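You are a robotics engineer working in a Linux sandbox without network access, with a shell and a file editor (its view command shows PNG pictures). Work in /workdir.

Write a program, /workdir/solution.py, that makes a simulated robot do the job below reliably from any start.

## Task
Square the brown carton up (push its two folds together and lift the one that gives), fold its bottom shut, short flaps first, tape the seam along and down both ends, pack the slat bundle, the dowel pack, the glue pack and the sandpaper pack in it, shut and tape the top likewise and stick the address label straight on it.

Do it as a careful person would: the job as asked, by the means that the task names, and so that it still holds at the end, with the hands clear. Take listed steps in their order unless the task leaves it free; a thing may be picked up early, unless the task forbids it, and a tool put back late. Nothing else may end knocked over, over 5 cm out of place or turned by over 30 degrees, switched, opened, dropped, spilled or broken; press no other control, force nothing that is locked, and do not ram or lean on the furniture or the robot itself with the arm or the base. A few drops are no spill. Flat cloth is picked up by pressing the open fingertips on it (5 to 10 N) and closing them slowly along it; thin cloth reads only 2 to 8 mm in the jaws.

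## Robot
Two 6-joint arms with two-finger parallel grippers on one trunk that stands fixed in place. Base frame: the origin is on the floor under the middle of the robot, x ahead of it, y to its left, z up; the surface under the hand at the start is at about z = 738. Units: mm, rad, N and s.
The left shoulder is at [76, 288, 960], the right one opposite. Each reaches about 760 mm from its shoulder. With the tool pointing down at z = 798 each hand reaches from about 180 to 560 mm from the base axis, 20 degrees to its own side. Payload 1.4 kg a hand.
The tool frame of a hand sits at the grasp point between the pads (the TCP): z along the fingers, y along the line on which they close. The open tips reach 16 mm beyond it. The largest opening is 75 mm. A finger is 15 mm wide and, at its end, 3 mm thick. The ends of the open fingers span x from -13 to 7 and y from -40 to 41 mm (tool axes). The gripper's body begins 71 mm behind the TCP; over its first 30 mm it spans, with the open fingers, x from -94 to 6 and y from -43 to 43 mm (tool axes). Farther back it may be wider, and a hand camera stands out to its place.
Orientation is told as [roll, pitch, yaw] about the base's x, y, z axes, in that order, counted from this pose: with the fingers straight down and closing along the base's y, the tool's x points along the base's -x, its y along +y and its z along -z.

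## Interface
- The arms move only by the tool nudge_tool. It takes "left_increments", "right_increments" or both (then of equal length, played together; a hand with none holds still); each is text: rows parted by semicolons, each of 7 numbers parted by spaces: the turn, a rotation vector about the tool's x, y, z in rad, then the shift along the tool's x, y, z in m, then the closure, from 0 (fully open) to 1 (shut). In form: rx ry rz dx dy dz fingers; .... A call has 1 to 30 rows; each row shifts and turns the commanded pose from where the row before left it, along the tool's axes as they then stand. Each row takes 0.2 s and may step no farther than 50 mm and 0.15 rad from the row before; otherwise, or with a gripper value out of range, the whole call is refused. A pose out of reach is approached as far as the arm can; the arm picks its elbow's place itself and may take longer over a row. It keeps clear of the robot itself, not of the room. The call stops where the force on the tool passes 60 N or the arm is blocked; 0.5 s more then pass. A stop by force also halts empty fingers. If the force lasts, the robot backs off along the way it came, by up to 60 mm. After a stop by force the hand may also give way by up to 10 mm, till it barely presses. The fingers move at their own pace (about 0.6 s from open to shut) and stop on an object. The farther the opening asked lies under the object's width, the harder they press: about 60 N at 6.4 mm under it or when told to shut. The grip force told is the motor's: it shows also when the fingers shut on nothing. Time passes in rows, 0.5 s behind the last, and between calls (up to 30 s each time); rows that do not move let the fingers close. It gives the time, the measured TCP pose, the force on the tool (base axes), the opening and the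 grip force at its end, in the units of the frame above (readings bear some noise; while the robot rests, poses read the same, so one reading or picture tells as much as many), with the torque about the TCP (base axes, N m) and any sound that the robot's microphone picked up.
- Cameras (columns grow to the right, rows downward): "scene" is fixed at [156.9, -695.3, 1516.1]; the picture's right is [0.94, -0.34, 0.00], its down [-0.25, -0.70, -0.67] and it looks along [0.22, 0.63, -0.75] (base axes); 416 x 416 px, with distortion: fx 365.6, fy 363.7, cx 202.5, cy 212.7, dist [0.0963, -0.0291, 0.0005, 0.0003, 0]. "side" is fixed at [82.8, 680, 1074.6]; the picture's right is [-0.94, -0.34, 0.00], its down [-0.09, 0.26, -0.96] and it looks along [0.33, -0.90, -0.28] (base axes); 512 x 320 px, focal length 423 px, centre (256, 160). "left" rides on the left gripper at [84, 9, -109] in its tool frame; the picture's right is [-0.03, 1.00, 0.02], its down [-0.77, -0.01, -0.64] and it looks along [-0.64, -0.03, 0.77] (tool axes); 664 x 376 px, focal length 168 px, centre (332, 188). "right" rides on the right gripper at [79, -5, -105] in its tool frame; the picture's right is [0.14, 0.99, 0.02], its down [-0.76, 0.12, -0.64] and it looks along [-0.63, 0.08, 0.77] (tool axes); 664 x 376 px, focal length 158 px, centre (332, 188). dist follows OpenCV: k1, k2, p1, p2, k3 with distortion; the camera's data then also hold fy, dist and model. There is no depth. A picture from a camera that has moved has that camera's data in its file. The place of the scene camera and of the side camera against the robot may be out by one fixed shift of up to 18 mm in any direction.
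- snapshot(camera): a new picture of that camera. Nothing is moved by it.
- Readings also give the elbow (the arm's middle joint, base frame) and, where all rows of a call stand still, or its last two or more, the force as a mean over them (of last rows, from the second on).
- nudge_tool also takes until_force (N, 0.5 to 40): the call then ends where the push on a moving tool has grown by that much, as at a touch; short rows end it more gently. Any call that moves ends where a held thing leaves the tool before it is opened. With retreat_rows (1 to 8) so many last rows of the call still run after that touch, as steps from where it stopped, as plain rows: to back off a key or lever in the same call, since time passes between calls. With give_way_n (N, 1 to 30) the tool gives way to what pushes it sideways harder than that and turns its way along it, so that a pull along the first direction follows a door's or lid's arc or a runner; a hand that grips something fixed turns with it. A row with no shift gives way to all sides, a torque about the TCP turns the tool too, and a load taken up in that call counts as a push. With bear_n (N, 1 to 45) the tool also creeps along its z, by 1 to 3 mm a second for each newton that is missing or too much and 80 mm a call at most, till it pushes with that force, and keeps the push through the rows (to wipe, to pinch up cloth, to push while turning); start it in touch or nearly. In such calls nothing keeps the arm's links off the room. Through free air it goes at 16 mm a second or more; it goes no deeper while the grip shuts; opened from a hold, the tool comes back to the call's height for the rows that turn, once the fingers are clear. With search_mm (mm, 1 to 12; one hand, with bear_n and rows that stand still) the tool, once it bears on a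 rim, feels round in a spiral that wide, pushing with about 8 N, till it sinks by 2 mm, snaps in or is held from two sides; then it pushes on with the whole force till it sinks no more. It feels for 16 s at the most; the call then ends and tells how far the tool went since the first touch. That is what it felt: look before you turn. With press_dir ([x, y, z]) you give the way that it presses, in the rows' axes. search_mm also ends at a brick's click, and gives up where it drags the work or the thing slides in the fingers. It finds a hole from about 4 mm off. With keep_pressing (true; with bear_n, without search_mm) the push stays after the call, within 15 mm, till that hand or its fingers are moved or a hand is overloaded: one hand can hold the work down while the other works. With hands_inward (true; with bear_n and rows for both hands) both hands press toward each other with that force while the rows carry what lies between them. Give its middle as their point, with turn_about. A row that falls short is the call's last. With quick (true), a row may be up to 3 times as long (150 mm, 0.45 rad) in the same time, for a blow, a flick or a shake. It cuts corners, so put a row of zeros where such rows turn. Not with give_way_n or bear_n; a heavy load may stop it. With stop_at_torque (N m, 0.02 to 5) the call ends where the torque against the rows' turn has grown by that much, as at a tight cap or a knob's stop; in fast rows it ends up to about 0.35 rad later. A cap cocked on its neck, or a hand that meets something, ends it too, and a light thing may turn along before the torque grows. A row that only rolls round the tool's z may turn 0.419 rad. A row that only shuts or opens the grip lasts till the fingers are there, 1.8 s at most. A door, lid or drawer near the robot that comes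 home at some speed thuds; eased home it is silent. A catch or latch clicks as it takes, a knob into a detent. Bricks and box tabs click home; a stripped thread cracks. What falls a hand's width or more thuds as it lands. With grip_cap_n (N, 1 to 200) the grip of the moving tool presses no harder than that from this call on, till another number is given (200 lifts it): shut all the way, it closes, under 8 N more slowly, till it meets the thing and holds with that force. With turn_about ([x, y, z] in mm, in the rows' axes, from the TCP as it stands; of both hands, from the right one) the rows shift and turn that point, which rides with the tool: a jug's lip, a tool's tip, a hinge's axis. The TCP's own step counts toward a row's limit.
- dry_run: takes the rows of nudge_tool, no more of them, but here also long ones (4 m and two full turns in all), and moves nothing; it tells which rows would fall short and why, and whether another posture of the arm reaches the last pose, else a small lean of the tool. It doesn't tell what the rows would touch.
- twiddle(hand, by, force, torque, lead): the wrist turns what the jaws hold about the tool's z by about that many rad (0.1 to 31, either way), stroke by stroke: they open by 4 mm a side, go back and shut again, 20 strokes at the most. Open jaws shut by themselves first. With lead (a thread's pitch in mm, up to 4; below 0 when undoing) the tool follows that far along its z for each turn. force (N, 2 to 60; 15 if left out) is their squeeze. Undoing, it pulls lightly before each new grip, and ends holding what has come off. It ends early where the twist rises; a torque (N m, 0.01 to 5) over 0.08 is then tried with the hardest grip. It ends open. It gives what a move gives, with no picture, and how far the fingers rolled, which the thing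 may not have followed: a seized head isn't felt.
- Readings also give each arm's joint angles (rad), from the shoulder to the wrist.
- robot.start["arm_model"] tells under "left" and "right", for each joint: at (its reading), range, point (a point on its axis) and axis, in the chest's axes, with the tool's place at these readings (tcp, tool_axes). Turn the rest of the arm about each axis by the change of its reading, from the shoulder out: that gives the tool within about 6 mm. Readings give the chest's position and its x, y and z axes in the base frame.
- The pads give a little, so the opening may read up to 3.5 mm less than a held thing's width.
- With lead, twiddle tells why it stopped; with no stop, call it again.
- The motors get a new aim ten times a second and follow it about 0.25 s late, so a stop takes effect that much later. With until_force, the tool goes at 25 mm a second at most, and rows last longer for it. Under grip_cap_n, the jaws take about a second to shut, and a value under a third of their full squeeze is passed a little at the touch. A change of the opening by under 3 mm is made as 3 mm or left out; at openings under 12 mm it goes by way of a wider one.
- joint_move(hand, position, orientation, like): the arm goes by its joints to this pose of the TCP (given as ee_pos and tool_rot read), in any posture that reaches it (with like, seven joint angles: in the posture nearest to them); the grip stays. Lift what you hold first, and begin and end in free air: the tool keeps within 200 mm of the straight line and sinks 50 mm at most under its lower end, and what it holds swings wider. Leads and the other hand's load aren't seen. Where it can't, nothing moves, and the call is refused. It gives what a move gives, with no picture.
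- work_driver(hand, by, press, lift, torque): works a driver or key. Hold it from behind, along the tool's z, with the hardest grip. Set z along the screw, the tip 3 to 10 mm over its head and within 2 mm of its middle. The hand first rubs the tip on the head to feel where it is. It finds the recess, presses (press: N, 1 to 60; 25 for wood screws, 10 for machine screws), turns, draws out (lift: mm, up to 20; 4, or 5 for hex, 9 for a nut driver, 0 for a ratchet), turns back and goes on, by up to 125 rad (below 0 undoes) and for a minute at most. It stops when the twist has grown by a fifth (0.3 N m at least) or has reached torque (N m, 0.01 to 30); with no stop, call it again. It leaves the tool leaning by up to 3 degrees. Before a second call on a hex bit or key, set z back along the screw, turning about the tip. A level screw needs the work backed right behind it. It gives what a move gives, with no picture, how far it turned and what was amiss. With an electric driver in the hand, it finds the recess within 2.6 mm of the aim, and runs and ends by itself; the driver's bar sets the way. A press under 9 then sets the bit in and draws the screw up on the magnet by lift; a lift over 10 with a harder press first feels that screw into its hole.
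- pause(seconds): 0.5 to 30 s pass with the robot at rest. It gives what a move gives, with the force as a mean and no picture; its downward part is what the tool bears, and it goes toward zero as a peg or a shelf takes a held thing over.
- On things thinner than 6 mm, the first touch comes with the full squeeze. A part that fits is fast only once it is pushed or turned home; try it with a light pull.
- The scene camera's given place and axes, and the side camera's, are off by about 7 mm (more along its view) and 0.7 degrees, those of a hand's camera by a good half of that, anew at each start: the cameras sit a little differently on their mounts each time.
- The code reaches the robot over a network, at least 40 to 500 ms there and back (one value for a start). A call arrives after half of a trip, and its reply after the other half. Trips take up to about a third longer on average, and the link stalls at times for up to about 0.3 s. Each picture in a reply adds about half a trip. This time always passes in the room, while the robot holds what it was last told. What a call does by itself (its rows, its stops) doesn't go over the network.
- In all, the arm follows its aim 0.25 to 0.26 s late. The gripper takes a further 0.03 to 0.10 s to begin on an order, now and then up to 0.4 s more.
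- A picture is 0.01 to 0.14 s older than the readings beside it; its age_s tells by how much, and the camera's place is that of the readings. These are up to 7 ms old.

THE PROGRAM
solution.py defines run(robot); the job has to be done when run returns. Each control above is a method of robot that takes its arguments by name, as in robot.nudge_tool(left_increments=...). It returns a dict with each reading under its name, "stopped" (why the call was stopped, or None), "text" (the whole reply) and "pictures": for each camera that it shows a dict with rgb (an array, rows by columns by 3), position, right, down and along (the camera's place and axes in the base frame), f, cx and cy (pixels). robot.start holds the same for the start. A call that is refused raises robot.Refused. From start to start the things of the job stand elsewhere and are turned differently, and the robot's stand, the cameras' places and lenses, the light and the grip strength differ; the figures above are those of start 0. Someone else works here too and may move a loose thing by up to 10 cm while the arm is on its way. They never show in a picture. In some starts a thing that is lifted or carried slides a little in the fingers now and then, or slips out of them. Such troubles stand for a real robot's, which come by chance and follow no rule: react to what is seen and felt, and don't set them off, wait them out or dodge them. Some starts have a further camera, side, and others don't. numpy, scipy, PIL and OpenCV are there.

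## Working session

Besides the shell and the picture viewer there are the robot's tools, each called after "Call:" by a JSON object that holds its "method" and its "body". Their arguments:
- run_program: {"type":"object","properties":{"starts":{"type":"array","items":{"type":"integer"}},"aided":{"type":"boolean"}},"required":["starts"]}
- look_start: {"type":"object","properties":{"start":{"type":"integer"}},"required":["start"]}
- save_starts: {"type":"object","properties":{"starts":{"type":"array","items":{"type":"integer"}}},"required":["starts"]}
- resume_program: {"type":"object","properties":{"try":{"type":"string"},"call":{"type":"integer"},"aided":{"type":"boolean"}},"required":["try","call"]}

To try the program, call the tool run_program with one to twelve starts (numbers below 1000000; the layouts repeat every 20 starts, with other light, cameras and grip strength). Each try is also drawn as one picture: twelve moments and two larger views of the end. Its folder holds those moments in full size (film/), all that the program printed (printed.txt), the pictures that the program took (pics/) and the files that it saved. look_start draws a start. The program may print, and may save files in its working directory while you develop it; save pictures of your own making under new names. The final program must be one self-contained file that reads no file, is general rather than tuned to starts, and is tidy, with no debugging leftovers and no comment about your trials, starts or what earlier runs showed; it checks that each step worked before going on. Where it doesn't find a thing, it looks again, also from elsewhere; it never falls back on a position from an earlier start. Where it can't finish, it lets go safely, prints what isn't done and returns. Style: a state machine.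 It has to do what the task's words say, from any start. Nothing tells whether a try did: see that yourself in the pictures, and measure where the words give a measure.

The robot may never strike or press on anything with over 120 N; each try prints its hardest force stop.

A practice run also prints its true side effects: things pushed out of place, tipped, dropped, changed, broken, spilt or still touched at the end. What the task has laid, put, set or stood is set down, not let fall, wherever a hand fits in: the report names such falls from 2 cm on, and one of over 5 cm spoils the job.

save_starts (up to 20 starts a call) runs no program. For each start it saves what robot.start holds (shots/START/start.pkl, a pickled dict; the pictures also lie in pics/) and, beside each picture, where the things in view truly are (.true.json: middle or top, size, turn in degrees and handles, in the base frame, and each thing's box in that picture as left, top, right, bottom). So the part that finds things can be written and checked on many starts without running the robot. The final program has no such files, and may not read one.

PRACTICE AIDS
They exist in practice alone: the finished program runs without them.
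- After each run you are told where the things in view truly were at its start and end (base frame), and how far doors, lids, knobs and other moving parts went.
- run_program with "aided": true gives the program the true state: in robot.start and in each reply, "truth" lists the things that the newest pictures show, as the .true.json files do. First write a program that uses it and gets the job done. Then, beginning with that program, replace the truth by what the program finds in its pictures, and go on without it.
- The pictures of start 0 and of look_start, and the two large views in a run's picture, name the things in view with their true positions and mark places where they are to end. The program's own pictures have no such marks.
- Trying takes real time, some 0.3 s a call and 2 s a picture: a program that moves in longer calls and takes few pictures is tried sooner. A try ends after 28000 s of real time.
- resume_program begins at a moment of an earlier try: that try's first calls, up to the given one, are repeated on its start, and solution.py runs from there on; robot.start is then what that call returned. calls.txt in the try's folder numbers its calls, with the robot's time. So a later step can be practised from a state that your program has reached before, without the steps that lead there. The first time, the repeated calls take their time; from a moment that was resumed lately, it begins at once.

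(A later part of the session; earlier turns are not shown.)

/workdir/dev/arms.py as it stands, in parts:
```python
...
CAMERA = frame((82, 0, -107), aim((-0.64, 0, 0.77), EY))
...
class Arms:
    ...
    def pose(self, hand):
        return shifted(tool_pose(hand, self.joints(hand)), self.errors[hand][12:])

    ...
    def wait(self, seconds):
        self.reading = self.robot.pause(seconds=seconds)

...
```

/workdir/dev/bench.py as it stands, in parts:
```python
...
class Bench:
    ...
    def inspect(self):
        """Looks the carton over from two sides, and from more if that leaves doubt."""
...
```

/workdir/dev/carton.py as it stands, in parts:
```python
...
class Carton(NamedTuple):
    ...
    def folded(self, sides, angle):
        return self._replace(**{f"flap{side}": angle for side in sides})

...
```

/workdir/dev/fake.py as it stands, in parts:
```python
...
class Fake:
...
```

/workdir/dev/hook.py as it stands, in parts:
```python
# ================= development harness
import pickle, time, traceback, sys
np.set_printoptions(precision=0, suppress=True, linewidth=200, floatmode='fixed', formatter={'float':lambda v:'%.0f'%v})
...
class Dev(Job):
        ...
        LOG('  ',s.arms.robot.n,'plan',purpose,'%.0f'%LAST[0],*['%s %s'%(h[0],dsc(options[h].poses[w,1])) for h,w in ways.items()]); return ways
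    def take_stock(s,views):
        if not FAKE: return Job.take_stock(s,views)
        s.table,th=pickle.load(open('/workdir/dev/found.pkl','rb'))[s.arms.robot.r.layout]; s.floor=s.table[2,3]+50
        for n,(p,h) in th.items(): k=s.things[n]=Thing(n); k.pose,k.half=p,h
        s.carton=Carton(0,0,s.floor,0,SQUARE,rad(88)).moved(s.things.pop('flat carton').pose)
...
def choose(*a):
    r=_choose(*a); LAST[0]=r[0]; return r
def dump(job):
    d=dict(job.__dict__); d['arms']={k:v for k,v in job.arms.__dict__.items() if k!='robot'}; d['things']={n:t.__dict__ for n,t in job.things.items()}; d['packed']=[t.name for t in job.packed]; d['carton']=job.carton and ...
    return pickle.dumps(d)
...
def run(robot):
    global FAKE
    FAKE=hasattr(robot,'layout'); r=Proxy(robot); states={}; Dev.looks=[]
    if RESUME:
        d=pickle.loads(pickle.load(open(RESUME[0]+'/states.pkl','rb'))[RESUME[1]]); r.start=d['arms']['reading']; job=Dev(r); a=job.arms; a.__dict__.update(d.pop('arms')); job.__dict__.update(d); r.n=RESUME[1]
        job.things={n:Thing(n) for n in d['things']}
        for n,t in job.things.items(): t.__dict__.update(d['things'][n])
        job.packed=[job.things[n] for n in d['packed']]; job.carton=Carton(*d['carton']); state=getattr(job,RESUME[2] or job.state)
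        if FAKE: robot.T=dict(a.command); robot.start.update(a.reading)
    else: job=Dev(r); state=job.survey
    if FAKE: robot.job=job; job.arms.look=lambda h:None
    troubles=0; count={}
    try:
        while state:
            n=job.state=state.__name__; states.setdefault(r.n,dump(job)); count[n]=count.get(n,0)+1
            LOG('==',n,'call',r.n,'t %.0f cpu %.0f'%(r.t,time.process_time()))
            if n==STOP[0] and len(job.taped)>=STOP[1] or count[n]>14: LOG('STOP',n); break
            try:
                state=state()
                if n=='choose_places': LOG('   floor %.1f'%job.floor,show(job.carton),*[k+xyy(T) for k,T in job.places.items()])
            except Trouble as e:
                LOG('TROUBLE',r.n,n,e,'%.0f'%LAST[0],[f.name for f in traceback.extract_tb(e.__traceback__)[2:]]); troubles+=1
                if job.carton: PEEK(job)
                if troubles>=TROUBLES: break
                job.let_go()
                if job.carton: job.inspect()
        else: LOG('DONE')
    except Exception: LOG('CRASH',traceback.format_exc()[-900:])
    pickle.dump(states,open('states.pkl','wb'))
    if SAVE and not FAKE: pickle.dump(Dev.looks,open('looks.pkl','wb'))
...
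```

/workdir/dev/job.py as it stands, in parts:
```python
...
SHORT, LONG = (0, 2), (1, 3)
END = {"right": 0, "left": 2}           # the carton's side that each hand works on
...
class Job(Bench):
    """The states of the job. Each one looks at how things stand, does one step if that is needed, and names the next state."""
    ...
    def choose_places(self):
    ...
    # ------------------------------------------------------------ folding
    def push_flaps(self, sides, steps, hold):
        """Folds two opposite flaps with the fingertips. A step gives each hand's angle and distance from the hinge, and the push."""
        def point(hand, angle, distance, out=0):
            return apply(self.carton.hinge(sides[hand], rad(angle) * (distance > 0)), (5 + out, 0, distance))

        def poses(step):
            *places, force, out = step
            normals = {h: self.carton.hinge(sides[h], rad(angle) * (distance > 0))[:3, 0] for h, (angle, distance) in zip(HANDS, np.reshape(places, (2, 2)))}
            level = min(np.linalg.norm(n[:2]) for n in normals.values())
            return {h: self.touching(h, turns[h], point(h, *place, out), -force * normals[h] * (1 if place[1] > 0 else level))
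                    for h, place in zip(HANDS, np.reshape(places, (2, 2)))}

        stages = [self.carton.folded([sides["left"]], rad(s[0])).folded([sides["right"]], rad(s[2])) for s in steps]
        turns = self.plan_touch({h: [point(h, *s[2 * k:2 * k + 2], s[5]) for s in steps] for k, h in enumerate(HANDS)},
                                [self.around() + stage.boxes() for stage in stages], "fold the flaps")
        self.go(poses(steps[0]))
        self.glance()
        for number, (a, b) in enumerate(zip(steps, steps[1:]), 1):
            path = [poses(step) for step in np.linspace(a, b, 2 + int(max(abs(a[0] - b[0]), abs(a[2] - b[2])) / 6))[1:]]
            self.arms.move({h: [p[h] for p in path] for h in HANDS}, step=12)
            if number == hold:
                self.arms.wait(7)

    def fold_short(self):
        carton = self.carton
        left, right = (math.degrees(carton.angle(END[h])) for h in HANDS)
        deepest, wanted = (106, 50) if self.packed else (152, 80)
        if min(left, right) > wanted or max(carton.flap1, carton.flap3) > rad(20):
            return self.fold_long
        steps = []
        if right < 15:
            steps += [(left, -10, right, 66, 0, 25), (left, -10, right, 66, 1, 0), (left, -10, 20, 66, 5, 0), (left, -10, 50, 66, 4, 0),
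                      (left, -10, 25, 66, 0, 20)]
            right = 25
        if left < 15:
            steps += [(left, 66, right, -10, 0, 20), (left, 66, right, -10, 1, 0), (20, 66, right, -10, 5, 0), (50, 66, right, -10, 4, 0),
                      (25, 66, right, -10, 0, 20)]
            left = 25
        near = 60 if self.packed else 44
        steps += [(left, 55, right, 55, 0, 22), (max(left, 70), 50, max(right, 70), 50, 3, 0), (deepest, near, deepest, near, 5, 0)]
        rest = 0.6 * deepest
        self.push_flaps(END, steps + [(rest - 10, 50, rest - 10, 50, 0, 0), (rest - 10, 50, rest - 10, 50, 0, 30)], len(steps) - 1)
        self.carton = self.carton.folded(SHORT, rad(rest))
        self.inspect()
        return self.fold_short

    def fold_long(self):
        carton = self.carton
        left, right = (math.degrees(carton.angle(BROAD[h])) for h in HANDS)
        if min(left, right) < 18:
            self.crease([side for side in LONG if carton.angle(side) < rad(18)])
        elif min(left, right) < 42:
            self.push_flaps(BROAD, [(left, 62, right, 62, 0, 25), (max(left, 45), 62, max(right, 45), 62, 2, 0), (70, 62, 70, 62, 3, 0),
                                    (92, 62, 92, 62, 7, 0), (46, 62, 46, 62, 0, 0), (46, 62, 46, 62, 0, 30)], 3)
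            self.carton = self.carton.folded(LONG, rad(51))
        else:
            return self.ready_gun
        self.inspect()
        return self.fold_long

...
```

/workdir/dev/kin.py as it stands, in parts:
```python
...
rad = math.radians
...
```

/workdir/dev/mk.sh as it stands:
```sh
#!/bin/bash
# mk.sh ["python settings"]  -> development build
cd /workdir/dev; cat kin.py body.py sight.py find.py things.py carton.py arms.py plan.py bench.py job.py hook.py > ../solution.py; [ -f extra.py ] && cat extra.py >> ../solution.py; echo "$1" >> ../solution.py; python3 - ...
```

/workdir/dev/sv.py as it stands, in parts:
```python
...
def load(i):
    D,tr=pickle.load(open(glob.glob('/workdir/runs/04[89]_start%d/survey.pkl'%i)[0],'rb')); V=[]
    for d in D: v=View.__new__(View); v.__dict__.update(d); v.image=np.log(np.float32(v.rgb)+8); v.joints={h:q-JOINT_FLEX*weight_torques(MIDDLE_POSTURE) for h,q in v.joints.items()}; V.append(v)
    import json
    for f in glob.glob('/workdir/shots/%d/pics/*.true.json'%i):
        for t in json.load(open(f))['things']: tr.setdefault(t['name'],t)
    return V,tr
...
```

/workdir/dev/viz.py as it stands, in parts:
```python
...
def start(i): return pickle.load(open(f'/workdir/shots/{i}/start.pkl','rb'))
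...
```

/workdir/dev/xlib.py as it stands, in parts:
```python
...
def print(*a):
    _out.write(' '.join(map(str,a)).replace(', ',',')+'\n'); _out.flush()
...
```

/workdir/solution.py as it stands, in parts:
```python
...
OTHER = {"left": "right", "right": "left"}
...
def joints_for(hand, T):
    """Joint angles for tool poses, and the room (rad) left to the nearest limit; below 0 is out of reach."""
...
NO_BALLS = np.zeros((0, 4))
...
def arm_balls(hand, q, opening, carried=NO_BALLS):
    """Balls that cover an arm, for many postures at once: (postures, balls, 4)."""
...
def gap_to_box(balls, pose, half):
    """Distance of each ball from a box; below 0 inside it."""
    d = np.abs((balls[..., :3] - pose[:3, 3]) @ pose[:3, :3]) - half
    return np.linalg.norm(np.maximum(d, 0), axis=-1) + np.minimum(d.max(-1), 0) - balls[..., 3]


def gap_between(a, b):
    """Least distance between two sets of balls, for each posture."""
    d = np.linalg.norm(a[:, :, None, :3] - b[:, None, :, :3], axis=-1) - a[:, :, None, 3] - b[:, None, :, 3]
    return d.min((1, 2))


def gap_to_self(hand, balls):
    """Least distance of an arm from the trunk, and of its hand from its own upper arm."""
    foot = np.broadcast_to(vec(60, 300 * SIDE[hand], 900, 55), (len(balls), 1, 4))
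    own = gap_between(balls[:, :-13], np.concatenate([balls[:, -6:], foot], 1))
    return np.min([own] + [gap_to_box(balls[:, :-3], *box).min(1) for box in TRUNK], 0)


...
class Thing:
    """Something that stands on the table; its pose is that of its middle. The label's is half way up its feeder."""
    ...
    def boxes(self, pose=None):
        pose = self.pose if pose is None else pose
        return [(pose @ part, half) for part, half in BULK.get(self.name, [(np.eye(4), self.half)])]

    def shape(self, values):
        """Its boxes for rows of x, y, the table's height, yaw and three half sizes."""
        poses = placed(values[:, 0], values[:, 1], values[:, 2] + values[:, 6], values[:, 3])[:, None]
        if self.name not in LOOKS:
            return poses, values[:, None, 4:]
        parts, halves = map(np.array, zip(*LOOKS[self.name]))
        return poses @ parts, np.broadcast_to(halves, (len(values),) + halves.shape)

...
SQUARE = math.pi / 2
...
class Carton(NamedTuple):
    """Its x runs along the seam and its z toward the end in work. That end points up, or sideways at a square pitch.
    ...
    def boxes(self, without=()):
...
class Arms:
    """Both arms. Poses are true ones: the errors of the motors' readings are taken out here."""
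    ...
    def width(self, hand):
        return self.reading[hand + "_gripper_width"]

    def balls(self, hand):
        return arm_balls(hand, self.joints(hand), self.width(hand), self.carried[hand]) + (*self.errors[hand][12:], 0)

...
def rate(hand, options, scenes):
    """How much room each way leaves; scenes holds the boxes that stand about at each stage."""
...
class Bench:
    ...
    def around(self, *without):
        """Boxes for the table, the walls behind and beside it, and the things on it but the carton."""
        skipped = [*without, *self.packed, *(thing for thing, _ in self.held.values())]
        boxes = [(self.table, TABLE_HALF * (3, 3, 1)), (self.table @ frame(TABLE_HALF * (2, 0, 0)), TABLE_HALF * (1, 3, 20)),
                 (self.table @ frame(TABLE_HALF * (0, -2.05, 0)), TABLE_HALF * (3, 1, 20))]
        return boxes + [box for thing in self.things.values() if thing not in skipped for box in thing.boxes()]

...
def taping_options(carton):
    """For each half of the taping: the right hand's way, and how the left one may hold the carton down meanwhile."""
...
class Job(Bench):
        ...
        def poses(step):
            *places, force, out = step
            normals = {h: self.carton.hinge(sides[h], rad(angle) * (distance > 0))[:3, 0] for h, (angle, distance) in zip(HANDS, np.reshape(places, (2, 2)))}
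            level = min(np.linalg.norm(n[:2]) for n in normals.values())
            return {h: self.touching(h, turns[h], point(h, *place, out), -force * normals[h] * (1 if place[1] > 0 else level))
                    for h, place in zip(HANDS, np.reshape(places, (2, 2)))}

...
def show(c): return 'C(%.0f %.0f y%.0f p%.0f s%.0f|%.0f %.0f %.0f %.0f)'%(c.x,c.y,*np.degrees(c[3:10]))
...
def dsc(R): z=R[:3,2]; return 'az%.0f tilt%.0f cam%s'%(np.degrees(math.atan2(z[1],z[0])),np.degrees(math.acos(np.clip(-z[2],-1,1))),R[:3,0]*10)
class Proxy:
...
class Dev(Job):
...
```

```bash
cd /workdir/dev; tail -c +29001 job.py; cat sight.py find.py
```

```text
]})
        self.go({"right": shifted(gun.pose @ grip, 110 * EZ)})
        self.put_down("right", gun.pose)
        self.inspect()
        if min(self.carton.flap1, self.carton.flap3) < rad(80):
            raise Trouble("the tape hasn't stuck")
        self.taped.append(self.end_in_work())
        return self.return_gun if self.end_in_work() == "top" else self.tip_over

    def return_gun(self):
        gun = self.things["tape gun"]
        self.examine(gun)
        if apart(gun.pose, self.gun_home) < 35:
            return self.stick_label
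        self.shift_gun(shifted(self.gun_home @ about(2, np.radians((0, -6, 6))), vec((0, 0, 0), (-12, 0, 0))[:, None]).reshape(-1, 4, 4))
        return self.return_gun

    # ------------------------------------------------------------ turning over and packing
    def tip_over(self):
        """Lifts the carton between two fingertips, off its middle, so that it swings onto its side."""
        arms, carton = self.arms, self.carton
        steps = [(30, -55, 125), (0, -55, 125), (0, -25, 207), (0, -25, 142), (30, -25, 142)]
        point = lambda h, out, ahead, up: apply(self.carton.place(), (-SIDE[h] * (124 + out), ahead, up))
        lying = lambda c: Carton(0, 0, self.floor, 0, SQUARE, other_flaps=SQUARE).moved(c.place() @ placed(0, -14, 0))
        inward = {h: SIDE[h] * carton.place()[:3, 0] for h in HANDS}
        turns = self.plan_touch({h: [point(h, *step) for step in steps] for h in HANDS},
                                [self.around() + c.boxes() for c in [carton] * 3 + [lying(carton)] * 2],
                                "turn the carton over", {h: TURNS[TURNS[:, :, 2] @ inward[h] > 0.76] for h in HANDS})
        poses = lambda step, force=0: {h: self.touching(h, turns[h], point(h, *step), force * inward[h]) for h in HANDS}
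        self.go(poses(steps[0]))
        self.glance()
        for step, force, pace in zip([0, 1, 1, 2, 3, 3, 4], (0, 0, 7, 7, 7, 0, 0), (10, 10, 8, 4, 5, 8, 10)):
            arms.move(poses(steps[step], force), step=pace)
        self.carton = lying(self.carton)
        self.inspect()
        return self.stand_up if self.carton.other_flaps else self.tip_over

    def slot_for(self, pack):
        """Two rows of two layers, the flat packs below."""
        layer, row = divmod(PACKS.index(pack.name), 2)
        below = 2 * self.things[PACKS[row]].half[2] * layer
        return self.carton.place() @ placed(0, (33, -31)[row], 9 + below + pack.half[2])

    def pack(self):
        waiting = [self.things[name] for name in PACKS if self.things[name] not in self.packed]
        if not waiting:
            return self.fold_short
        pack = waiting[0]
        (grips, liking), ends = pack_grips(pack), about(2, vec(0, math.pi))
        rise = 2 * TOP + FLAP + 25 + pack.half[2] - (self.slot_for(pack)[2, 3] - self.floor)
        options, scenes = self.carry_options(pack, grips, liking, self.slot_for(pack) @ ends, rise), [self.scene(pack)] * 4
        hand = self.handiest({h: options for h in HANDS}, scenes)
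        if rate(hand, options, scenes).max() < ENOUGH and self.shift_pack(pack):
            return self.pack
        end, grip = divmod(self.plan({hand: options}, scenes, f"pack the {pack.name}")[hand], len(grips))
        self.pick(pack, hand, grips[grip], 70)
        over = lambda: shifted(self.slot_for(pack) @ ends[end] @ self.held[hand][1], rise * EZ)
        self.go({hand: over()})
        self.glance()
        self.arms.move({hand: over()})
        self.put_down(hand, self.slot_for(pack) @ ends[end], rise)
        self.packed.append(pack)
        if len(waiting) == 1:
            self.inspect()
        return self.pack

    def stick_label(self):
        return None

    # ------------------------------------------------------------ when a step hasn't worked
    def let_go(self):
        """Puts down what the hands hold and draws them back."""
        for hand in HANDS:
            if hand in self.held and not self.holds(hand):
                self.forget_load(hand)
            if hand not in self.held and self.arms.opening[hand] < 25 and self.arms.width(hand) > 1:
                self.arms.move({hand: self.arms.pose(hand)}, step=15)
                self.arms.grip(hand, min(self.arms.width(hand) + 25, WIDEST))
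        for hand in HANDS if self.carton else ():
            self.back_off(hand)
        for hand, (thing, grip) in list(self.held.items()):
            self.go({hand: shifted(thing.pose @ grip, 60 * EZ)})
            self.put_down(hand, thing.pose)


# ---------------------------------------------------------------- the arms' and cameras' errors
JOINT_FLEX = np.radians([0, 0.05, 0.04, 0.4, 0.95, 0.7])      # per N m of the arm's own weight
ERROR_SPREAD = np.r_[np.radians([0.5, 0.6, 0.5, 2.5, 2, 2.5]), [3] * 3, [0.005] * 3, [1.5] * 3]
MIDDLE_POSTURE = vec(0, 0.42, 2.0, 0.72, 1.57, 0)


def error_modes(hand):
    """Errors of the joints, of the camera's place and turn, and of the arm's foot. They cancel at the tool in mid reach."""
    modes = np.diag(ERROR_SPREAD)
    modes[12:, :6] = -1000 * jacobian(hand, MIDDLE_POSTURE, (0, 0, 0))[:3] * ERROR_SPREAD[:6]
    return modes


def weight_torques(q):
    def energy(q):
        heights = np.r_[arm_points("right", q)[:, 2], apply(tool_pose("right", q), (-35, 0, -110))[2]]
        return 9.81e-3 * heights @ (0.6, 1.05, 0.675, 0.585, 0.75)
    return (energy(q) - np.array([energy(q + 1e-4 * e) for e in np.eye(6)])) / 1e-4


def sag(q, allowed_for=weight_torques(MIDDLE_POSTURE)):
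    """How far the links bend under their weight, unseen by the motors."""
    return JOINT_FLEX * (weight_torques(q) - allowed_for)


class View:
    """A picture from a hand's camera. Its colours are logarithms, so that shade leaves their differences alone."""

    def __init__(self, hand, picture, tool, joints, openings):
        self.hand, self.image, self.f = hand, np.log(np.float32(picture["rgb"]) + 8), picture["f"]
        self.centre = vec(picture["cx"], picture["cy"]) - 0.5
        axes = Rotation.from_matrix(np.column_stack([picture[k] for k in ("right", "down", "along")])).as_matrix()
        self.mount = inverse(tool) @ frame(picture["position"], axes)
        self.joints, self.openings = joints, openings

    def pose_with(self, errors):
        e = errors[self.hand]
        return frame(e[12:]) @ tool_pose(self.hand, self.joints[self.hand] + e[:6]) @ self.mount @ frame(e[6:9], from_rotvec(e[9:12]))

    def place(self, errors, carried={}):
        """Sets the camera's true pose and marks the pixels that the robot doesn't hide."""
        self.pose = self.pose_with(errors)
        balls = np.vstack([arm_balls(h, self.joints[h] + errors[h][:6], self.openings[h], carried.get(h, NO_BALLS))[0]
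                           + (*errors[h][12:], 0) for h in HANDS])
        rows, columns = self.image.shape[:2]
        rays = self.rays(np.stack(np.meshgrid(np.arange(1.5, columns, 4), np.arange(1.5, rows, 4)), -1))
        rays /= np.linalg.norm(rays, axis=-1, keepdims=True)
        toward = apply(inverse(self.pose), balls[:, :3])
        distance = np.linalg.norm(toward, axis=1)
        radius = balls[:, 3] + 3 + 0.03 * distance
        clear = distance > radius + 25
        hidden = (rays @ toward[clear].T > np.sqrt(distance[clear] ** 2 - radius[clear] ** 2)).any(-1)
        if self.pose[2, 3] > 900 or self.pose[0, 3] > 170:
            plate = first_hit(self.pose[:3, 3], rays.reshape(-1, 3) @ self.pose[:3, :3].T, frame([(0, 0, 825)]), vec((170, 445, 65)))
            hidden |= np.isfinite(plate).reshape(hidden.shape)
        self.free = cv2.resize(np.uint8(~hidden), (columns, rows), interpolation=cv2.INTER_NEAREST)
        return self

    def rays(self, pixels):
        return np.concatenate([(pixels - self.centre) / self.f, np.ones(pixels.shape[:-1] + (1,))], -1)

    def project(self, points):
        p = (points - self.pose[:3, 3]) @ self.pose[:3, :3]
        return np.float32(p[..., :2] / np.maximum(p[..., 2:], 1.0) * self.f + self.centre)

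    def colours(self, pixels):
        return cv2.remap(self.image, pixels, None, cv2.INTER_LINEAR, borderMode=cv2.BORDER_REPLICATE)

    def shows(self, pixels):
        return cv2.remap(self.free, pixels.reshape(-1, *pixels.shape[-2:]), None, cv2.INTER_NEAREST).reshape(pixels.shape[:-1]) > 0


PLAN_STEP, PLAN_CORNER = 1.5, vec(100, -700)


def plan_points(pixels, height):
    """Places of pixels (column, row) of the plan, the table as seen from above."""
    xy = PLAN_CORNER + PLAN_STEP * pixels[..., ::-1]
    return np.concatenate([xy, np.full(xy.shape[:-1] + (1,), float(height))], -1)


def plan_of(view, height):
    """The view's brightness laid out on a level plane, and where that is sharp enough."""
    points = plan_points(np.stack(np.meshgrid(np.arange(934), np.arange(534)), -1), height)
    pixels = view.project(points)
    sharp = np.linalg.norm(points - view.pose[:3, 3], axis=-1) < 2.6 * (view.pose[2, 3] - height)
    return view.colours(pixels).mean(-1), view.shows(pixels) & sharp


def match_marks(views, height, skip=()):
    """Pairs of plan pixels that show the same mark. It may stand above the plane, so its parallax isn't counted."""
    sift, found = cv2.SIFT_create(900, contrastThreshold=0.008, edgeThreshold=15), {}
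    for i, view in enumerate(views):
        grey, seen = plan_of(view, height)
        image = np.uint8(np.clip(128 + 110 * (grey - cv2.blur(grey, (61, 61))), 0, 255))
        marks = sift.detect(image, cv2.erode(np.uint8(seen), np.ones((9, 9))))
        marks, looks = sift.compute(image, [cv2.KeyPoint(*p, size, 0, 0, octave) for p, size, octave in
                                            sorted({(k.pt, k.size, k.octave) for k in marks})])
        if len(marks) > 20:
            found[i] = np.float32([k.pt for k in marks]), np.sqrt(looks / (looks.sum(1, keepdims=True) + 1))
    for i, j in itertools.combinations(found, 2):
        unlike = np.sqrt(np.maximum(2 - 2 * found[i][1] @ found[j][1].T, 0)) + (cdist(found[i][0], found[j][0]) > 80)
        best, (first, second) = unlike.argmin(1), np.partition(unlike, 1, axis=1)[:, :2].T
        sure = (first < 0.78 * second) & (first < 0.5) & (unlike.argmin(0)[best] == np.arange(len(best)))
        a, b = found[i][0][sure], found[j][0][best[sure]]
        warp, fits = cv2.findHomography(a, b, cv2.RANSAC, 4.0) if len(a) >= 15 else (None, None)
        if warp is not None and fits.sum() >= 12:
            near = np.linalg.norm(cv2.perspectiveTransform(a[None], warp)[0] - b, axis=1) < 16
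            yield i, j, a[near], b[near], None


def match_grain(views, height, skip=()):
    """Pairs of plan pixels that show the same patch of the table's grain, weighted by how well it fixes each way."""
    plans, bare = [], ~covered(plan_points(np.stack(np.meshgrid(np.arange(934), np.arange(534)), -1), height), skip, 15)
    for view in views:
        grey, seen = plan_of(view, height)
        grain = cv2.GaussianBlur(grey, (0, 0), 1.0) - cv2.GaussianBlur(grey, (0, 0), 4.0)
        plain = cv2.erode(np.uint8(seen & bare & (np.abs(grain) < 0.075)), np.ones((33, 33)))
        plans.append((np.uint8(np.clip(128 + 1500 * grain, 0, 255)), plain[::22, ::22] > 0))
    for i, j in itertools.combinations(range(len(views)), 2):
        a = np.float32(22 * np.argwhere(plans[i][1] & plans[j][1])[:, ::-1]).copy()
        if len(a) < 5:
            continue
        b = cv2.calcOpticalFlowPyrLK(plans[i][0], plans[j][0], a, None, winSize=(29, 29), maxLevel=1)[0]
        A, B = (np.float32([cv2.getRectSubPix(plans[k][0], (29, 29), p.tolist()) for p in points]) - 128
                for k, points in ((i, a), (j, np.clip(b, 0, (933, 533)))))
        alike = (A * B).sum((1, 2)) / np.sqrt((A * A).sum((1, 2)) * (B * B).sum((1, 2)) + 1)
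        sure = (alike > 0.7) & (np.linalg.norm(b - a, axis=1) < 10)
        slopes = [np.stack(np.gradient(P[sure], axis=(1, 2)), -1) for P in (A, B)]
        shared = np.einsum("nrca,nrcb->nab", *slopes)
        strength, ways = np.linalg.eigh(shared + shared.transpose(0, 2, 1))
        weight = np.sqrt(np.clip(strength / (np.abs(strength[:, 1:]) + 1), 0, 1))
        yield i, j, a[sure], b[sure], weight[:, :, None] * ways.transpose(0, 2, 1)


def fit_errors(views, matches, errors, height, tolerances):
    """The errors and the table's height under which matched pixels meet; also the share of them that do."""
    pairs = np.array([(i, j) for i, j, a, _, _ in matches for _ in a])
    rays = [np.vstack([views[m[k]].rays(views[m[k]].project(plan_points(m[2 + k], height))) for m in matches]) for k in (0, 1)]
    weights = None if matches[0][4] is None else np.vstack([m[4] for m in matches])
    modes = {h: error_modes(h) for h in HANDS}
    unpack = lambda x: {h: modes[h] @ part for h, part in zip(HANDS, np.split(x[:-1], 2))}

    def misses(x):
        poses = np.array([view.pose_with(unpack(x)) for view in views])[pairs.T]
        ways = np.einsum("knab,knb->kna", poses[..., :3, :3], rays)
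        slants, drops = ways[..., :2] / ways[..., 2:], height + 10 * x[-1] - poses[..., 2, 3:]
        hits = poses[..., :2, 3] + drops * slants
        miss, parallax = hits[0] - hits[1], slants[1] - slants[0]
        spread = np.linalg.norm(parallax, axis=1) + 1e-6
        blur = np.sqrt((drops[..., 0] ** 2 * (1 + (slants ** 2).sum(-1)) ** 1.5).mean(0)) / 300
        if weights is None:
            return (miss[:, 0] * parallax[:, 1] - miss[:, 1] * parallax[:, 0]) / spread / blur
        return (np.einsum("nab,nb->na", weights, miss) / blur[:, None]).ravel()

    x = np.r_[np.ravel([np.linalg.solve(modes[h], errors[h]) for h in HANDS]), 0.0]
    for tolerance in tolerances:
        miss = misses(x)
        trust = 1 / (1 + (miss / tolerance) ** 2) / (4 * tolerance)
        J = np.column_stack([(misses(x + 1e-3 * e) - miss) * trust / 1e-3 for e in np.eye(len(x))])
        J[:, -1] *= weights is not None
        x -= np.linalg.solve(J.T @ J + np.eye(len(x)), J.T @ (miss * trust) + x)
    return unpack(x), height + 10 * x[-1], np.mean(np.abs(misses(x)) < 1.0)


def calibrate(views, errors, height, match, tolerances, skip=()):
    """Improves the joints' and cameras' errors and the table's height from overlapping views of the table."""
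    matches, share = [m for m in match([view.place(errors) for view in views], height, skip) if len(m[2])], 0.0
    if matches:
        errors, height, share = fit_errors(views, matches, errors, height, tolerances)
    for view in views:
        view.place(errors)
    return errors, height, share


# ---------------------------------------------------------------- fitting shapes made of boxes to pictures
def first_hit(eye, rays, poses, halves):
    """How many of its own lengths each ray goes before it meets a box."""
    start = np.einsum("ba,bac->bc", eye - poses[:, :3, 3], poses[:, :3, :3])[:, None]
    slowness = 1 / (rays @ poses[:, :3, :3] + 1e-9)
    middle, span = -start * slowness, halves[:, None] * np.abs(slowness)
    near, far = (middle - span).max(-1), (middle + span).min(-1)
    return np.where((near < far) & (far > 0), near, np.inf).min(0)


def edge_points(halves, spacing):
    """Points along the edges of boxes: the box, the edge's axis and the place in half sizes."""
    rows = np.array([(box, axis, *np.roll(((2 * k + 1) / n - 1, u, v), axis))
                     for (box, axis), n in np.ndenumerate(np.int32(2 * halves / spacing + 0.5))
                     for k in range(n) for u in (-1, 1) for v in (-1, 1)])
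    return rows[:, 0].astype(int), rows[:, 1].astype(int), rows[:, 2:]


class Outline:
    """The edges of a shape as the views see them, and how well the pictures bear them out for nearby shapes."""

    def __init__(self, shape, values, views, tint, blur, inner):
        self.shape, self.tint, self.inner, self.probes = shape, tint, inner, []
        poses, halves = (a[0] for a in shape(values[None]))
        self.box, axis, self.place = edge_points(halves, max(6.0, halves.sum() / 100))
        points, ways = self.points(values[None])[0], poses[self.box, :3, axis]
        for view in views:
            eye = view.pose[:3, 3]
            pixels = view.project(points)
            along = view.project(points + ways) - pixels
            length = np.linalg.norm(along, axis=1, keepdims=True) + 1e-6
            scale = view.f / np.linalg.norm(points - eye, axis=1, keepdims=True)
            reach = np.maximum(1.0, blur * scale)
            across = np.float32(along[:, ::-1] * (1, -1) / length * reach)
            sides = [np.isfinite(first_hit(eye, view.rays(pixels + s * across) @ view.pose[:3, :3].T, poses, halves))
                     for s in (1, -1, 0.5 / reach, -0.5 / reach)]
            rim = (sides[0] != sides[1]) & (sides[2] != sides[3])
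            used = view.shows(pixels + across) & view.shows(pixels - across) & (rim | (inner > 0))
            used &= first_hit(eye, points - eye, poses, halves) > 0.998
            if used.any():
                self.probes.append((view, used, across[used], (rim * (2.0 * sides[0] - 1))[used], np.minimum(length, 0.8)[used, 0]))

    def points(self, values):
        poses, halves = self.shape(values)
        poses = poses[..., :3, :].swapaxes(-1, -2)
        return np.concatenate([self.place[self.box == b] @ (halves[:, b, :, None] * poses[:, b, :3]) + poses[:, b, 3:]
                               for b in range(poses.shape[1])], 1)

    def support(self, values):
        points, total = self.points(values), np.zeros(len(values))
        for view, used, across, rim, weight in self.probes:
            pixels = view.project(points[:, used])
            step = view.colours(pixels + across) - view.colours(pixels - across)
            contrast = rim * (step @ self.tint)
            total += contrast / (np.abs(contrast) + 0.3) @ weight
        return total

    def length(self):
        return sum(probe[-1].sum() for probe in self.probes)


def fit_shape(shape, guess, spread, views, tint, blurs=(12, 8, 6, 4, 3, 2, 1, 1, 1), inner=0.0):
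    """The values near a guess with which a shape best fits the views, and how well it does."""
    rng, guess, spread = np.random.default_rng(0), np.array(guess, float), np.array(spread, float)
    mean, scatter = np.zeros(len(guess)), np.eye(len(guess))
    for blur in blurs:
        outline = Outline(shape, guess + mean * spread, views, tint, blur, inner)
        tries = np.vstack([mean, rng.multivariate_normal(mean, scatter, 250)])
        best = tries[np.argsort(0.3 * (tries ** 2).sum(1) - outline.support(guess + tries * spread))[:20]]
        mean, scatter = best.mean(0), 0.8 * np.cov(best.T) + 0.2 * scatter
    values = guess + mean * spread
    return values, outline.support(values[None])[0] / (outline.length() + 8)


MAP_STEP = 4.0
MAP = np.stack(np.meshgrid(np.arange(-160, 960, MAP_STEP), np.arange(-800, 720, MAP_STEP), [0.0], indexing="ij"), -1)[:, :, 0]


def colour_map(views, height):
    """The colours on a level plane, mostly from the views that look down most steeply, and where any view sees it."""
    total, weights, points = 0.0, 0.0, MAP + (0, 0, height)
    for view in views:
        pixels = view.project(points)
        weight = view.shows(pixels) * ((view.pose[2, 3] - height) ** 2 / ((points - view.pose[:3, 3]) ** 2).sum(-1)) ** 4
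        total, weights = total + weight[..., None] * view.colours(pixels), weights + weight
    return np.float32(total / (weights[..., None] + 1e-12)), weights > 1e-5


def covered(points, boxes, margin=0.0):
    """Which points lie over or under one of these upright boxes."""
    inside = np.zeros(points.shape[:-1], bool)
    for pose, half in boxes:
        inside |= (np.abs((points - pose[:3, 3]) @ pose[:3, :2]) < half[:2] + margin).all(-1)
    return inside


def spots(boxes, image, valid, allowed, yaws):
    """Where (x, y, yaw) the plan of some boxes stands out from what lies round it, and by how much; the best first."""
    size = int(max(np.linalg.norm(np.abs(pose[:2, 3]) + half[:2]) for pose, half in boxes) / MAP_STEP) + 8
    patch = MAP[:2 * size + 1, :2 * size + 1] - MAP[size, size]
    layers, scores = np.float32(np.dstack([image * valid, image * image * valid, valid])), []
    for yaw in yaws:
        turned, parts = [(about(2, yaw) @ pose, half) for pose, half in boxes], []
        for kernel in (covered(patch, turned, -2), covered(patch, turned, 20) & ~covered(patch, turned, 4)):
            first, second, share = cv2.split(cv2.filter2D(layers, -1, np.float32(kernel / kernel.sum()), borderType=cv2.BORDER_CONSTANT))
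            share = np.maximum(share, 1e-3)
            parts.append((first / share, np.sqrt(np.abs(second / share - (first / share) ** 2)), share))
        (inside, uneven, inside_share), (ring, _, ring_share) = parts
        scores.append(np.where(allowed & (inside_share > 0.5) & (ring_share > 0.3), (inside - ring - 0.5 * uneven) * inside_share, -1))
    score, best = np.max(scores, 0), np.argmax(scores, 0)
    least = max(0.5 * score.max(), 0.03)
    while score.max() > least:
        at = np.unravel_index(score.argmax(), score.shape)
        yield (*MAP[at][:2], yaws[best[at]], score[at])
        score[np.linalg.norm(MAP - MAP[at], axis=-1) < 45] = -1
```

```bash
cd /workdir/dev; sed -i "s/if k!='robot'}/if k not in('robot','look')}/" hook.py; ./mk.sh ""; time timeout 500 python3 fake.py 0 5; cat /tmp/fake/0/out.txt | cut -c1-200
```

```text
0 == lay_out call 43 t 0 cpu 24 lim 0 CRASH Traceback (most recent call last):
  File "/workdir/solution.py", line 1897, in run
    state=state()
  File "/workdir/solution.py", line 1387, in lay_out
    self.slide_carton(self.places["flat"])
    ~~~~~~~~~~~~~~~~~^^^^^^^^^^^^^^^^^^^^^
  File "/workdir/solution.py", line 1154, in slide_carton
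    self.inspect()
    ~~~~~~~~~~~~^^
  File "/workdir/solution.py", line 1058, in inspect
    views = self.views_of(self.carton.pose()[:3, 3], HANDS, views=views)
  File "/workdir/solution.py", line 1047, in views_of
    self.take_view(hand, target, distances, unlike=[view.pose[:3, 3] for view in views])
                                                    ^^^^^^^^^
AttributeError: 'NoneType' object has no attribute 'pose'


5 == lay_out call 43 t 0 cpu 25 lim 0 CRASH Traceback (most recent call last):
  File "/workdir/solution.py", line 1897, in run
    state=state()
  File "/workdir/solution.py", line 1387, in lay_out
    self.slide_carton(self.places["flat"])
    ~~~~~~~~~~~~~~~~~^^^^^^^^^^^^^^^^^^^^^
  File "/workdir/solution.py", line 1154, in slide_carton
    self.inspect()
    ~~~~~~~~~~~~^^
  File "/workdir/solution.py", line 1058, in inspect
    views = self.views_of(self.carton.pose()[:3, 3], HANDS, views=views)
  File "/workdir/solution.py", line 1047, in views_of
    self.take_view(hand, target, distances, unlike=[view.pose[:3, 3] for view in views])
                                                    ^^^^^^^^^
AttributeError: 'NoneType' object has no attribute 'pose'


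== survey call 0 t 0 cpu 0
== choose_places call 13 t 0 cpu 1
   floor 734.5 C(318 -217 y-94 p90 s88|0 0 0 0) flat(380 0 y-90) bottom(420 -25 y-50) top(465 -25 y-50)
== clear_space call 13 t 0 cpu 23
   13 plan move the dowel pack 59 l az0 tilt0 cam[1 10 0]
== clear_space call 23 t 0 cpu 23
   23 plan move the sandpaper pack 45 l az-87 tilt30 cam[0 -9 5]
== clear_space call 33 t 0 cpu 24
   33 plan move the glue pack 41 r az47 tilt30 cam[-6 -6 -5]
== clear_space call 43 t 0 cpu 24
== lay_out call 43 t 0 cpu 24
   43 plan slide it 27 l az-26 tilt30 cam[-5 8 -4] r az36 tilt20 cam[-6 8 -0]
CRASH Traceback (most recent call last):
  File "/workdir/solution.py", line 1897, in run
    state=state()
  File "/workdir/solution.py", line 1387, in lay_out
    self.slide_carton(self.places["flat"])
    ~~~~~~~~~~~~~~~~~^^^^^^^^^^^^^^^^^^^^^
  File "/workdir/solution.py", line 1154, in slide_carton
    self.inspect()
    ~~~~~~~~~~~~^^
  File "/workdir/solution.py", line 1058, in inspect
    views = self.views_of(self.carton.pose()[:3, 3], HANDS, views=views)
  File "/workdir/solution.py", line 1047, in views_of
    self.take_view(hand, target, distances, unlike=[view.pose[:3, 3] for view in views])
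                                                    ^^^^^^^^^
AttributeError: 'NoneType' object has no attribute 'pose'

real	0m27.236s
user	0m51.239s
sys	0m1.116s
```

```bash
cd /workdir/dev; python3 - <<'E'
s=open('hook.py').read()
s=s.replace("job.arms.look=lambda h:None","job.arms.look=lambda h:type('V',(),dict(pose=job.arms.pose(h)@CAMERA,hand=h))")
open('hook.py','w').write(s)
E
./mk.sh ""; time timeout 550 python3 fake.py 0 5; cat /tmp/fake/0/out.txt | cut -c1-200 | tail -n +12
```

```text
0 == fold_short call 112 t 0 cpu 28 lim 0 TROUBLE 112 fold_short there is no room to fold the flaps 2 ['push_flaps', 'plan_touch', 'plan', 'plan']
5 == fold_short call 108 t 0 cpu 29 lim 0 TROUBLE 108 fold_short there is no room to fold the flaps -0 ['push_flaps', 'plan_touch', 'plan', 'plan']
   43 plan slide it 27 l az-26 tilt30 cam[-5 8 -4] r az36 tilt20 cam[-6 8 -0]
== clear_space call 54 t 0 cpu 25
   55 plan move the slat bundle 45 r az0 tilt0 cam[-10 2 0]
== clear_space call 65 t 0 cpu 26
== square call 65 t 0 cpu 26
== square call 101 t 0 cpu 27
== stand_up call 101 t 0 cpu 27
   101 plan move the carton 21 l az-33 tilt66 cam[4 9 -2]
== stand_up call 112 t 0 cpu 28
== fold_short call 112 t 0 cpu 28
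TROUBLE 112 fold_short there is no room to fold the flaps 2 ['push_flaps', 'plan_touch', 'plan', 'plan']
real	0m30.172s
user	0m56.912s
sys	0m1.425s
```

```bash
cd /workdir/dev; python3 - <<'E'
s=open('job.py').read()
a=s.index("        steps = []\n        if right < 15:")
b=s.index("    def fold_long(self):")
s=s[:a]+'''        if right < 15:
            self.push_flaps(END, [(left, -10, right, 66, 0, 22), (left, -10, right, 66, 1, 0), (left, -10, 20, 66, 5, 0),
                                  (left, -10, 60, 66, 4, 0), (left, -10, 25, 66, 0, 0), (left, -10, 25, 66, 0, 22)], 2)
            self.carton = carton.folded([END["right"]], rad(30))
        elif left < 15:
            self.push_flaps(END, [(left, 66, right, -10, 0, 22), (left, 66, right, -10, 1, 0), (20, 66, right, -10, 5, 0),
                                  (60, 66, right, -10, 4, 0), (25, 66, right, -10, 0, 0), (25, 66, right, -10, 0, 22)], 2)
            self.carton = carton.folded([END["left"]], rad(30))
        else:
            near, rest = 60 if self.packed else 44, 0.6 * deepest
            self.push_flaps(END, [(left, 55, right, 55, 0, 22), (max(left, 70), 50, max(right, 70), 50, 3, 0), (deepest, near, deepest, near, 5, 0),
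                                  (rest - 10, 50, rest - 10, 50, 0, 0), (rest - 10, 50, rest - 10, 50, 0, 30)], 7)
            self.carton = carton.folded(SHORT, rad(rest))
        self.inspect()
        return self.fold_short

'''+s[b:]
s=s.replace('''            if number == hold:
                self.arms.wait(7)''','''            if number == len(steps) - 3:
                self.arms.wait(seconds)''').replace("def push_flaps(self, sides, steps, hold):","def push_flaps(self, sides, steps, seconds):").replace("(46, 62, 46, 62, 0, 30)], 3)","(46, 62, 46, 62, 0, 30)], 7)")
open('job.py','w').write(s)
s=open('hook.py').read()
s=s.replace("    def take_stock(s,views):","""    def choose_places(s):
        f=FAKE and '/tmp/fake/%d/places.pkl'%s.arms.robot.r.layout
        if f and os.path.exists(f): s.places=pickle.load(open(f,'rb')); return s.clear_space
        r=Job.choose_places(s)
        if f: pickle.dump(s.places,open(f,'wb'))
        return r
    def take_stock(s,views):""").replace("import pickle, time, traceback, sys","import pickle, time, traceback, sys, os")
open('hook.py','w').write(s)
E
./mk.sh ""; time timeout 570 python3 fake.py
```

```text
0 == tape call 191 t 0 cpu 38 lim 0 TROUBLE 191 tape there is no room to tape the seam -32 ['plan', 'plan']
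1 == tape call 198 t 0 cpu 39 lim 0 TROUBLE 198 tape there is no room to tape the seam -34 ['plan', 'plan']
2 == clear_space call 33 t 0 cpu 25 lim 0 TROUBLE 35 clear_space the right arm finds no free way 30 ['shift_pack', 'pick', 'go', 'travel', 'route']
3 == tape call 199 t 0 cpu 41 lim 1 TROUBLE 199 tape there is no room to tape the seam -35 ['plan', 'plan']
4 == clear_space call 34 t 0 cpu 26 lim 0 TROUBLE 41 clear_space the right arm finds no free way 29 ['shift_pack', 'go', 'travel', 'route']
5 == tape call 177 t 0 cpu 38 lim 0 TROUBLE 177 tape there is no room to tape the seam -44 ['plan', 'plan']
6 == tape call 198 t 0 cpu 44 lim 0 TROUBLE 198 tape there is no room to tape the seam -33 ['plan', 'plan']
7 == tape call 200 t 0 cpu 39 lim 0 TROUBLE 200 tape there is no room to tape the seam -32 ['plan', 'plan']
9 == clear_space call 33 t 0 cpu 25 lim 0 TROUBLE 41 clear_space the right arm finds no free way 40 ['shift_pack', 'go', 'travel', 'route']
8 == tape call 195 t 0 cpu 41 lim 0 TROUBLE 195 tape there is no room to tape the seam -34 ['plan', 'plan']
10 == tape call 190 t 0 cpu 39 lim 0 TROUBLE 190 tape there is no room to tape the seam -32 ['plan', 'plan']
11 == tape call 185 t 0 cpu 38 lim 0 TROUBLE 185 tape there is no room to tape the seam -34 ['plan', 'plan']
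13 == tape call 187 t 0 cpu 38 lim 0 TROUBLE 187 tape there is no room to tape the seam -42 ['plan', 'plan']
12 == tape call 197 t 0 cpu 40 lim 0 TROUBLE 197 tape there is no room to tape the seam -33 ['plan', 'plan']
14 == ready_gun call 155 t 0 cpu 34 lim 0 TROUBLE 158 ready_gun there is no room to move the tape gun -0 ['shift_gun', 'plan', 'plan']
15 == tape call 166 t 0 cpu 35 lim 0 TROUBLE 166 tape there is no room to tape the seam -32 ['plan', 'plan']
16 == stand_up call 78 t 0 cpu 25 lim 0 TROUBLE 79 stand_up the right arm finds no free way 33 ['pinch', 'go', 'travel', 'route']
17 == tape call 190 t 0 cpu 36 lim 0 TROUBLE 190 tape there is no room to tape the seam -32 ['plan', 'plan']
19 == tape call 188 t 0 cpu 36 lim 0 TROUBLE 188 tape there is no room to tape the seam -40 ['plan', 'plan']
18 == tape call 190 t 0 cpu 40 lim 0 TROUBLE 190 tape there is no room to tape the seam -32 ['plan', 'plan']
real	6m40.312s
user	12m56.329s
sys	0m13.734s
```

```bash
cd /workdir/dev; cat > dbg.py <<'E'
"""load a saved state: job=load(dir,call=None) with a Fake robot"""
import os; os.environ['OMP_NUM_THREADS']=os.environ['OPENBLAS_NUM_THREADS']='1'
import sys; sys.path.insert(0,'/workdir'); sys.path.insert(0,'/workdir/dev'); os.makedirs('/tmp/dbg',exist_ok=True); os.chdir('/tmp/dbg')
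import solution as S, fake
from solution import *
S.FAKE=True; S.LOG=print
def load(d,call=None):
    lay=int(re.findall(r'\d+',str(d))[-1])%20
    d='/tmp/fake/%d'%d if isinstance(d,int) else '/workdir/runs/'+d
    st=pickle.load(open(d+'/states.pkl','rb')); d=pickle.loads(st[call or max(st)]); robot=fake.Fake(lay); r=Proxy(robot)
    r.start=d['arms']['reading']; job=Dev(r); a=job.arms; a.__dict__.update(d.pop('arms')); job.__dict__.update(d)
    job.things={n:Thing(n) for n in d['things']}
    for n,t in job.things.items(): t.__dict__.update(d['things'][n])
    job.packed=[job.things[n] for n in d['packed']]; job.carton=Carton(*d['carton']); robot.T=dict(a.command); robot.start.update(a.reading); robot.job=job
    a.look=lambda h:type('V',(),dict(pose=a.pose(h)@CAMERA,hand=h))
    return job
def why(hand,T,boxes,opening=0,carried=NO_BALLS,other=None):
    q,m=joints_for(hand,T); b=arm_balls(hand,q,opening,carried); g=np.array([gap_to_box(b,*x)[0] for x in boxes]); i,j=np.unravel_index(g.argmin(),g.shape)
    print(hand,T[:3,3],dsc(T),'q',np.round(q,2).tolist(),'m %.2f self %.0f box %d ball %d gap %.0f'%(m,gap_to_self(hand,b)[0],i,j-len(carried),g.min()),'' if other is None else 'other %.0f'%gap_between(b,other)[0])
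E
cat > /tmp/a.py <<'E'
import sys; sys.path.insert(0,'/workdir/dev')
from dbg import *
_r=Arms.route
def route(s,h,g,b,alone=False):
    try: return _r(s,h,g,b,alone)
    except Trouble:
        for T in (s.aimed[h],g): why(h,T,b,s.width(h),s.carried[h],s.balls(OTHER[h]))
        raise
Arms.route=route
for i in (2,4,9,16):
    j=load(i)
    try: getattr(j,j.state)()
    except Trouble as e: print(e)
j=load(0); c=j.carton.folded(range(4),SQUARE); print(show(c)); sc=j.around(j.things['tape gun'])+c.boxes(); print(len(sc))
for half in taping_options(c):
    o=half['right']
    for T in o.poses[0]: why('right',T,sc,22,o.carried)
    print(rate('left',half['left'],[sc]*o.poses.shape[1]).max())
E
python3 /tmp/a.py
```

```text
   1 plan move the slat bundle 30 r az83 tilt12 cam[10 -1 0]
right [206 -239 896] az-137 tilt32 cam[8 -6 -1] q [0.7, 0.1, 2.2, 1.4, 1.6, -1.8] m 0.14 self 47 box 18 ball 7 gap 109 other 56
right [299 191 827] az83 tilt12 cam[10 -1 0] q [1.18, 0.97, 1.03, 0.94, 1.51, -1.84] m 0.22 self 53 box 11 ball 0 gap 37 other 59
the right arm finds no free way
   1 plan move the slat bundle 29 r az11 tilt32 cam[-8 2 -5]
right [430 151 820] az11 tilt32 cam[-8 2 -5] q [0.92, 1.06, 0.9, 0.74, 1.93, 1.05] m 0.40 self 111 box 0 ball -10 gap 55 other 38
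right [422 -577 820] az50 tilt32 cam[-8 -3 -5] q [-0.77, 0.93, 1.12, 1.13, 1.01, -1.25] m 0.41 self 161 box 4 ball -7 gap 36 other 312
the right arm finds no free way
   2 plan move the slat bundle 40 r az-7 tilt42 cam[-7 1 -7]
right [376 154 811] az-7 tilt42 cam[-7 1 -7] q [1.1, 1.08, 0.94, 0.83, 2.25, 1.11] m 0.45 self 47 box 0 ball -10 gap 55 other 77
right [422 -576 811] az30 tilt42 cam[-6 -4 -7] q [-0.82, 0.73, 1.58, 0.63, 0.86, -1.27] m 0.79 self 184 box 3 ball -9 gap 42 other 345
the right arm finds no free way
C(420 -25 y-50 p0 s0|90 90 90 90)
22
right [549 -174 1049] az40 tilt80 cam[-1 -1 -10] q [0.07, 0.15, 2.0, -0.36, 0.95, -0.13] m 0.92 self 223 box 10 ball -10 gap 33 
right [531 -153 1082] az40 tilt80 cam[-1 -1 -10] q [0.13, 0.06, 1.97, -0.25, 1.02, -0.11] m 0.98 self 223 box 10 ball -10 gap 4 
right [533 -155 1150] az40 tilt80 cam[-1 -1 -10] q [0.13, 0.04, 1.71, 0.02, 1.01, -0.11] m 0.97 self 223 box 21 ball -11 gap 34 
right [461 -69 1129] az39 tilt80 cam[-1 -2 -10] q [0.45, -0.14, 1.98, -0.09, 1.35, -0.13] m 1.08 self 218 box 15 ball -10 gap 5 
27.49459271066772
right [461 -69 1129] az39 tilt80 cam[-1 -2 -10] q [0.45, -0.14, 1.98, -0.09, 1.35, -0.13] m 1.08 self 218 box 15 ball -10 gap 5 
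right [343 71 1121] az35 tilt81 cam[2 -5 -9] q [1.12, -0.06, 1.97, -0.16, 2.07, -0.39] m 1.04 self 124 box 15 ball -10 gap 5 
right [272 156 1109] az33 tilt83 cam[3 -6 -7] q [1.42, 0.22, 1.76, -0.23, 2.41, -0.65] m 0.70 self 57 box 15 ball -10 gap 20 
right [236 199 1049] az32 tilt85 cam[4 -7 -5] q [1.53, 0.47, 1.73, -0.46, 2.54, -0.86] m 0.56 self 29 box 16 ball -10 gap 14 
right [242 192 986] az32 tilt85 cam[4 -7 -5] q [1.52, 0.56, 1.87, -0.69, 2.53, -0.87] m 0.58 self 33 box 16 ball -8 gap 4 
right [263 167 1140] az34 tilt82 cam[3 -6 -8] q [1.44, 0.23, 1.6, -0.07, 2.41, -0.55] m 0.69 self 52 box 15 ball -10 gap 51 
right [239 195 1087] az32 tilt84 cam[4 -7 -6] q [1.52, 0.4, 1.66, -0.31, 2.53, -0.82] m 0.58 self 33 box 15 ball -10 gap 32 
right [234 201 994] az32 tilt85 cam[4 -7 -5] q [1.54, 0.57, 1.81, -0.64, 2.55, -0.86] m 0.56 self 29 box 16 ball -8 gap 16 
28.558770483143633
```

```bash
cd /workdir/dev; cat > /tmp/a.py <<'E'
import sys; sys.path.insert(0,'/workdir/dev')
from dbg import *
j=load(0); sc=j.around()[:3]
for psi in (-25,-35,-45,-55):
  for x in (380,420,460):
    out=[]
    for y in (-200,-130,-60,10):
        c=Carton(x,y,j.floor,rad(psi)).folded(range(4),SQUARE)
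        out.append('/'.join('%3.0f'%choose(h,[sc+c.boxes()]*h['left'].poses.shape[1])[0] for h in taping_options(c)))
    print(psi,x,out,flush=True)
E
time python3 /tmp/a.py; cat gun.py
```

```text
-25 380 [' 18/ -1', ' 18/-24', ' 18/-49', ' 19/-55']
-25 420 [' 18/ -4', ' 18/ 11', ' 18/-14', ' 19/-15']
-25 460 ['-19/ -4', ' 18/ 11', ' 18/ 18', ' 18/ 19']
-35 380 [' 18/ -1', ' 18/-47', ' 19/-48', ' 19/-36']
-35 420 [' 18/  9', ' 18/ -7', ' 19/ -8', ' 19/ -4']
-35 460 [' 18/ 10', ' 18/ 18', ' 19/ 19', ' 19/  3']
-45 380 [' 18/-29', ' 19/-31', ' 19/-21', ' 19/-13']
-45 420 [' 18/ 11', ' 19/  7', ' 19/  2', ' 19/-29']
-45 460 [' 18/ 18', ' 19/ 19', ' 19/-11', ' 19/-33']
-55 380 [' 18/ -2', ' 19/  2', ' 19/  7', ' 19/-53']
-55 420 [' 19/ 14', ' 19/ -5', ' 19/-34', ' 19/-43']
-55 460 [' 19/ -3', ' 19/-16', ' 19/-36', ' 19/-44']
GT=frame([-50,-17.5,-3],turn(EY,rad(-10))@turn(EZ,math.pi)@DOWN)
GN=frame([140.5,-49.5,0],turn(EZ,rad(45)))
_gb=np.array([[-140,-17,0,18],[-110,-17,0,18],[-80,-17,0,18],[32,9,0,60],[140,-49,15,16],[140,-49,-15,16],[125,-20,15,14],[125,-20,-15,14],[100,-30,-15,20]],float)
GUN_BALLS=np.c_[apply(inverse(GT),_gb[:,:3]),_gb[:,3]]
def gunN(C,p,tilt,F=(0,0,0)):
    T=C@frame(p,np.column_stack([EX,EZ,-EY])@turn(EZ,-rad(tilt)))@inverse(GN)@GT
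    com=apply(inverse(GT),[15,-5,0]); rol=apply(inverse(GT),GN[:3,3])
    return leaning('right',T,vec(0,0,4.5)+C[:3,:3]@F,rol,np.cross(T[:3,:3]@(com-rol)/1000,[0,0,4.5]))
def gungo(x,C,W,step=10,cams=('left',),**k):
    W=W if isinstance(W,list) else [W]
    r=x.go(right=[gunN(C,*w) for w in W],step=step,quiet=True,**k); M=inverse(C)@x.pose('right')@inverse(GT)@GN
    print(np.round(W[-1][0]),*W[-1][1:],'->',M[:3,3].round(),'tilt %.0f'%np.degrees(math.atan2(M[0,1],M[2,1])),'ax',np.degrees(M[[0,2],2]).round(),'F',C[:3,:3].T@r['right_force'],'L',C[:3,:3].T@r['left_force']); x.snap(*cams)
real	0m34.717s
user	0m33.694s
sys	0m0.937s
```

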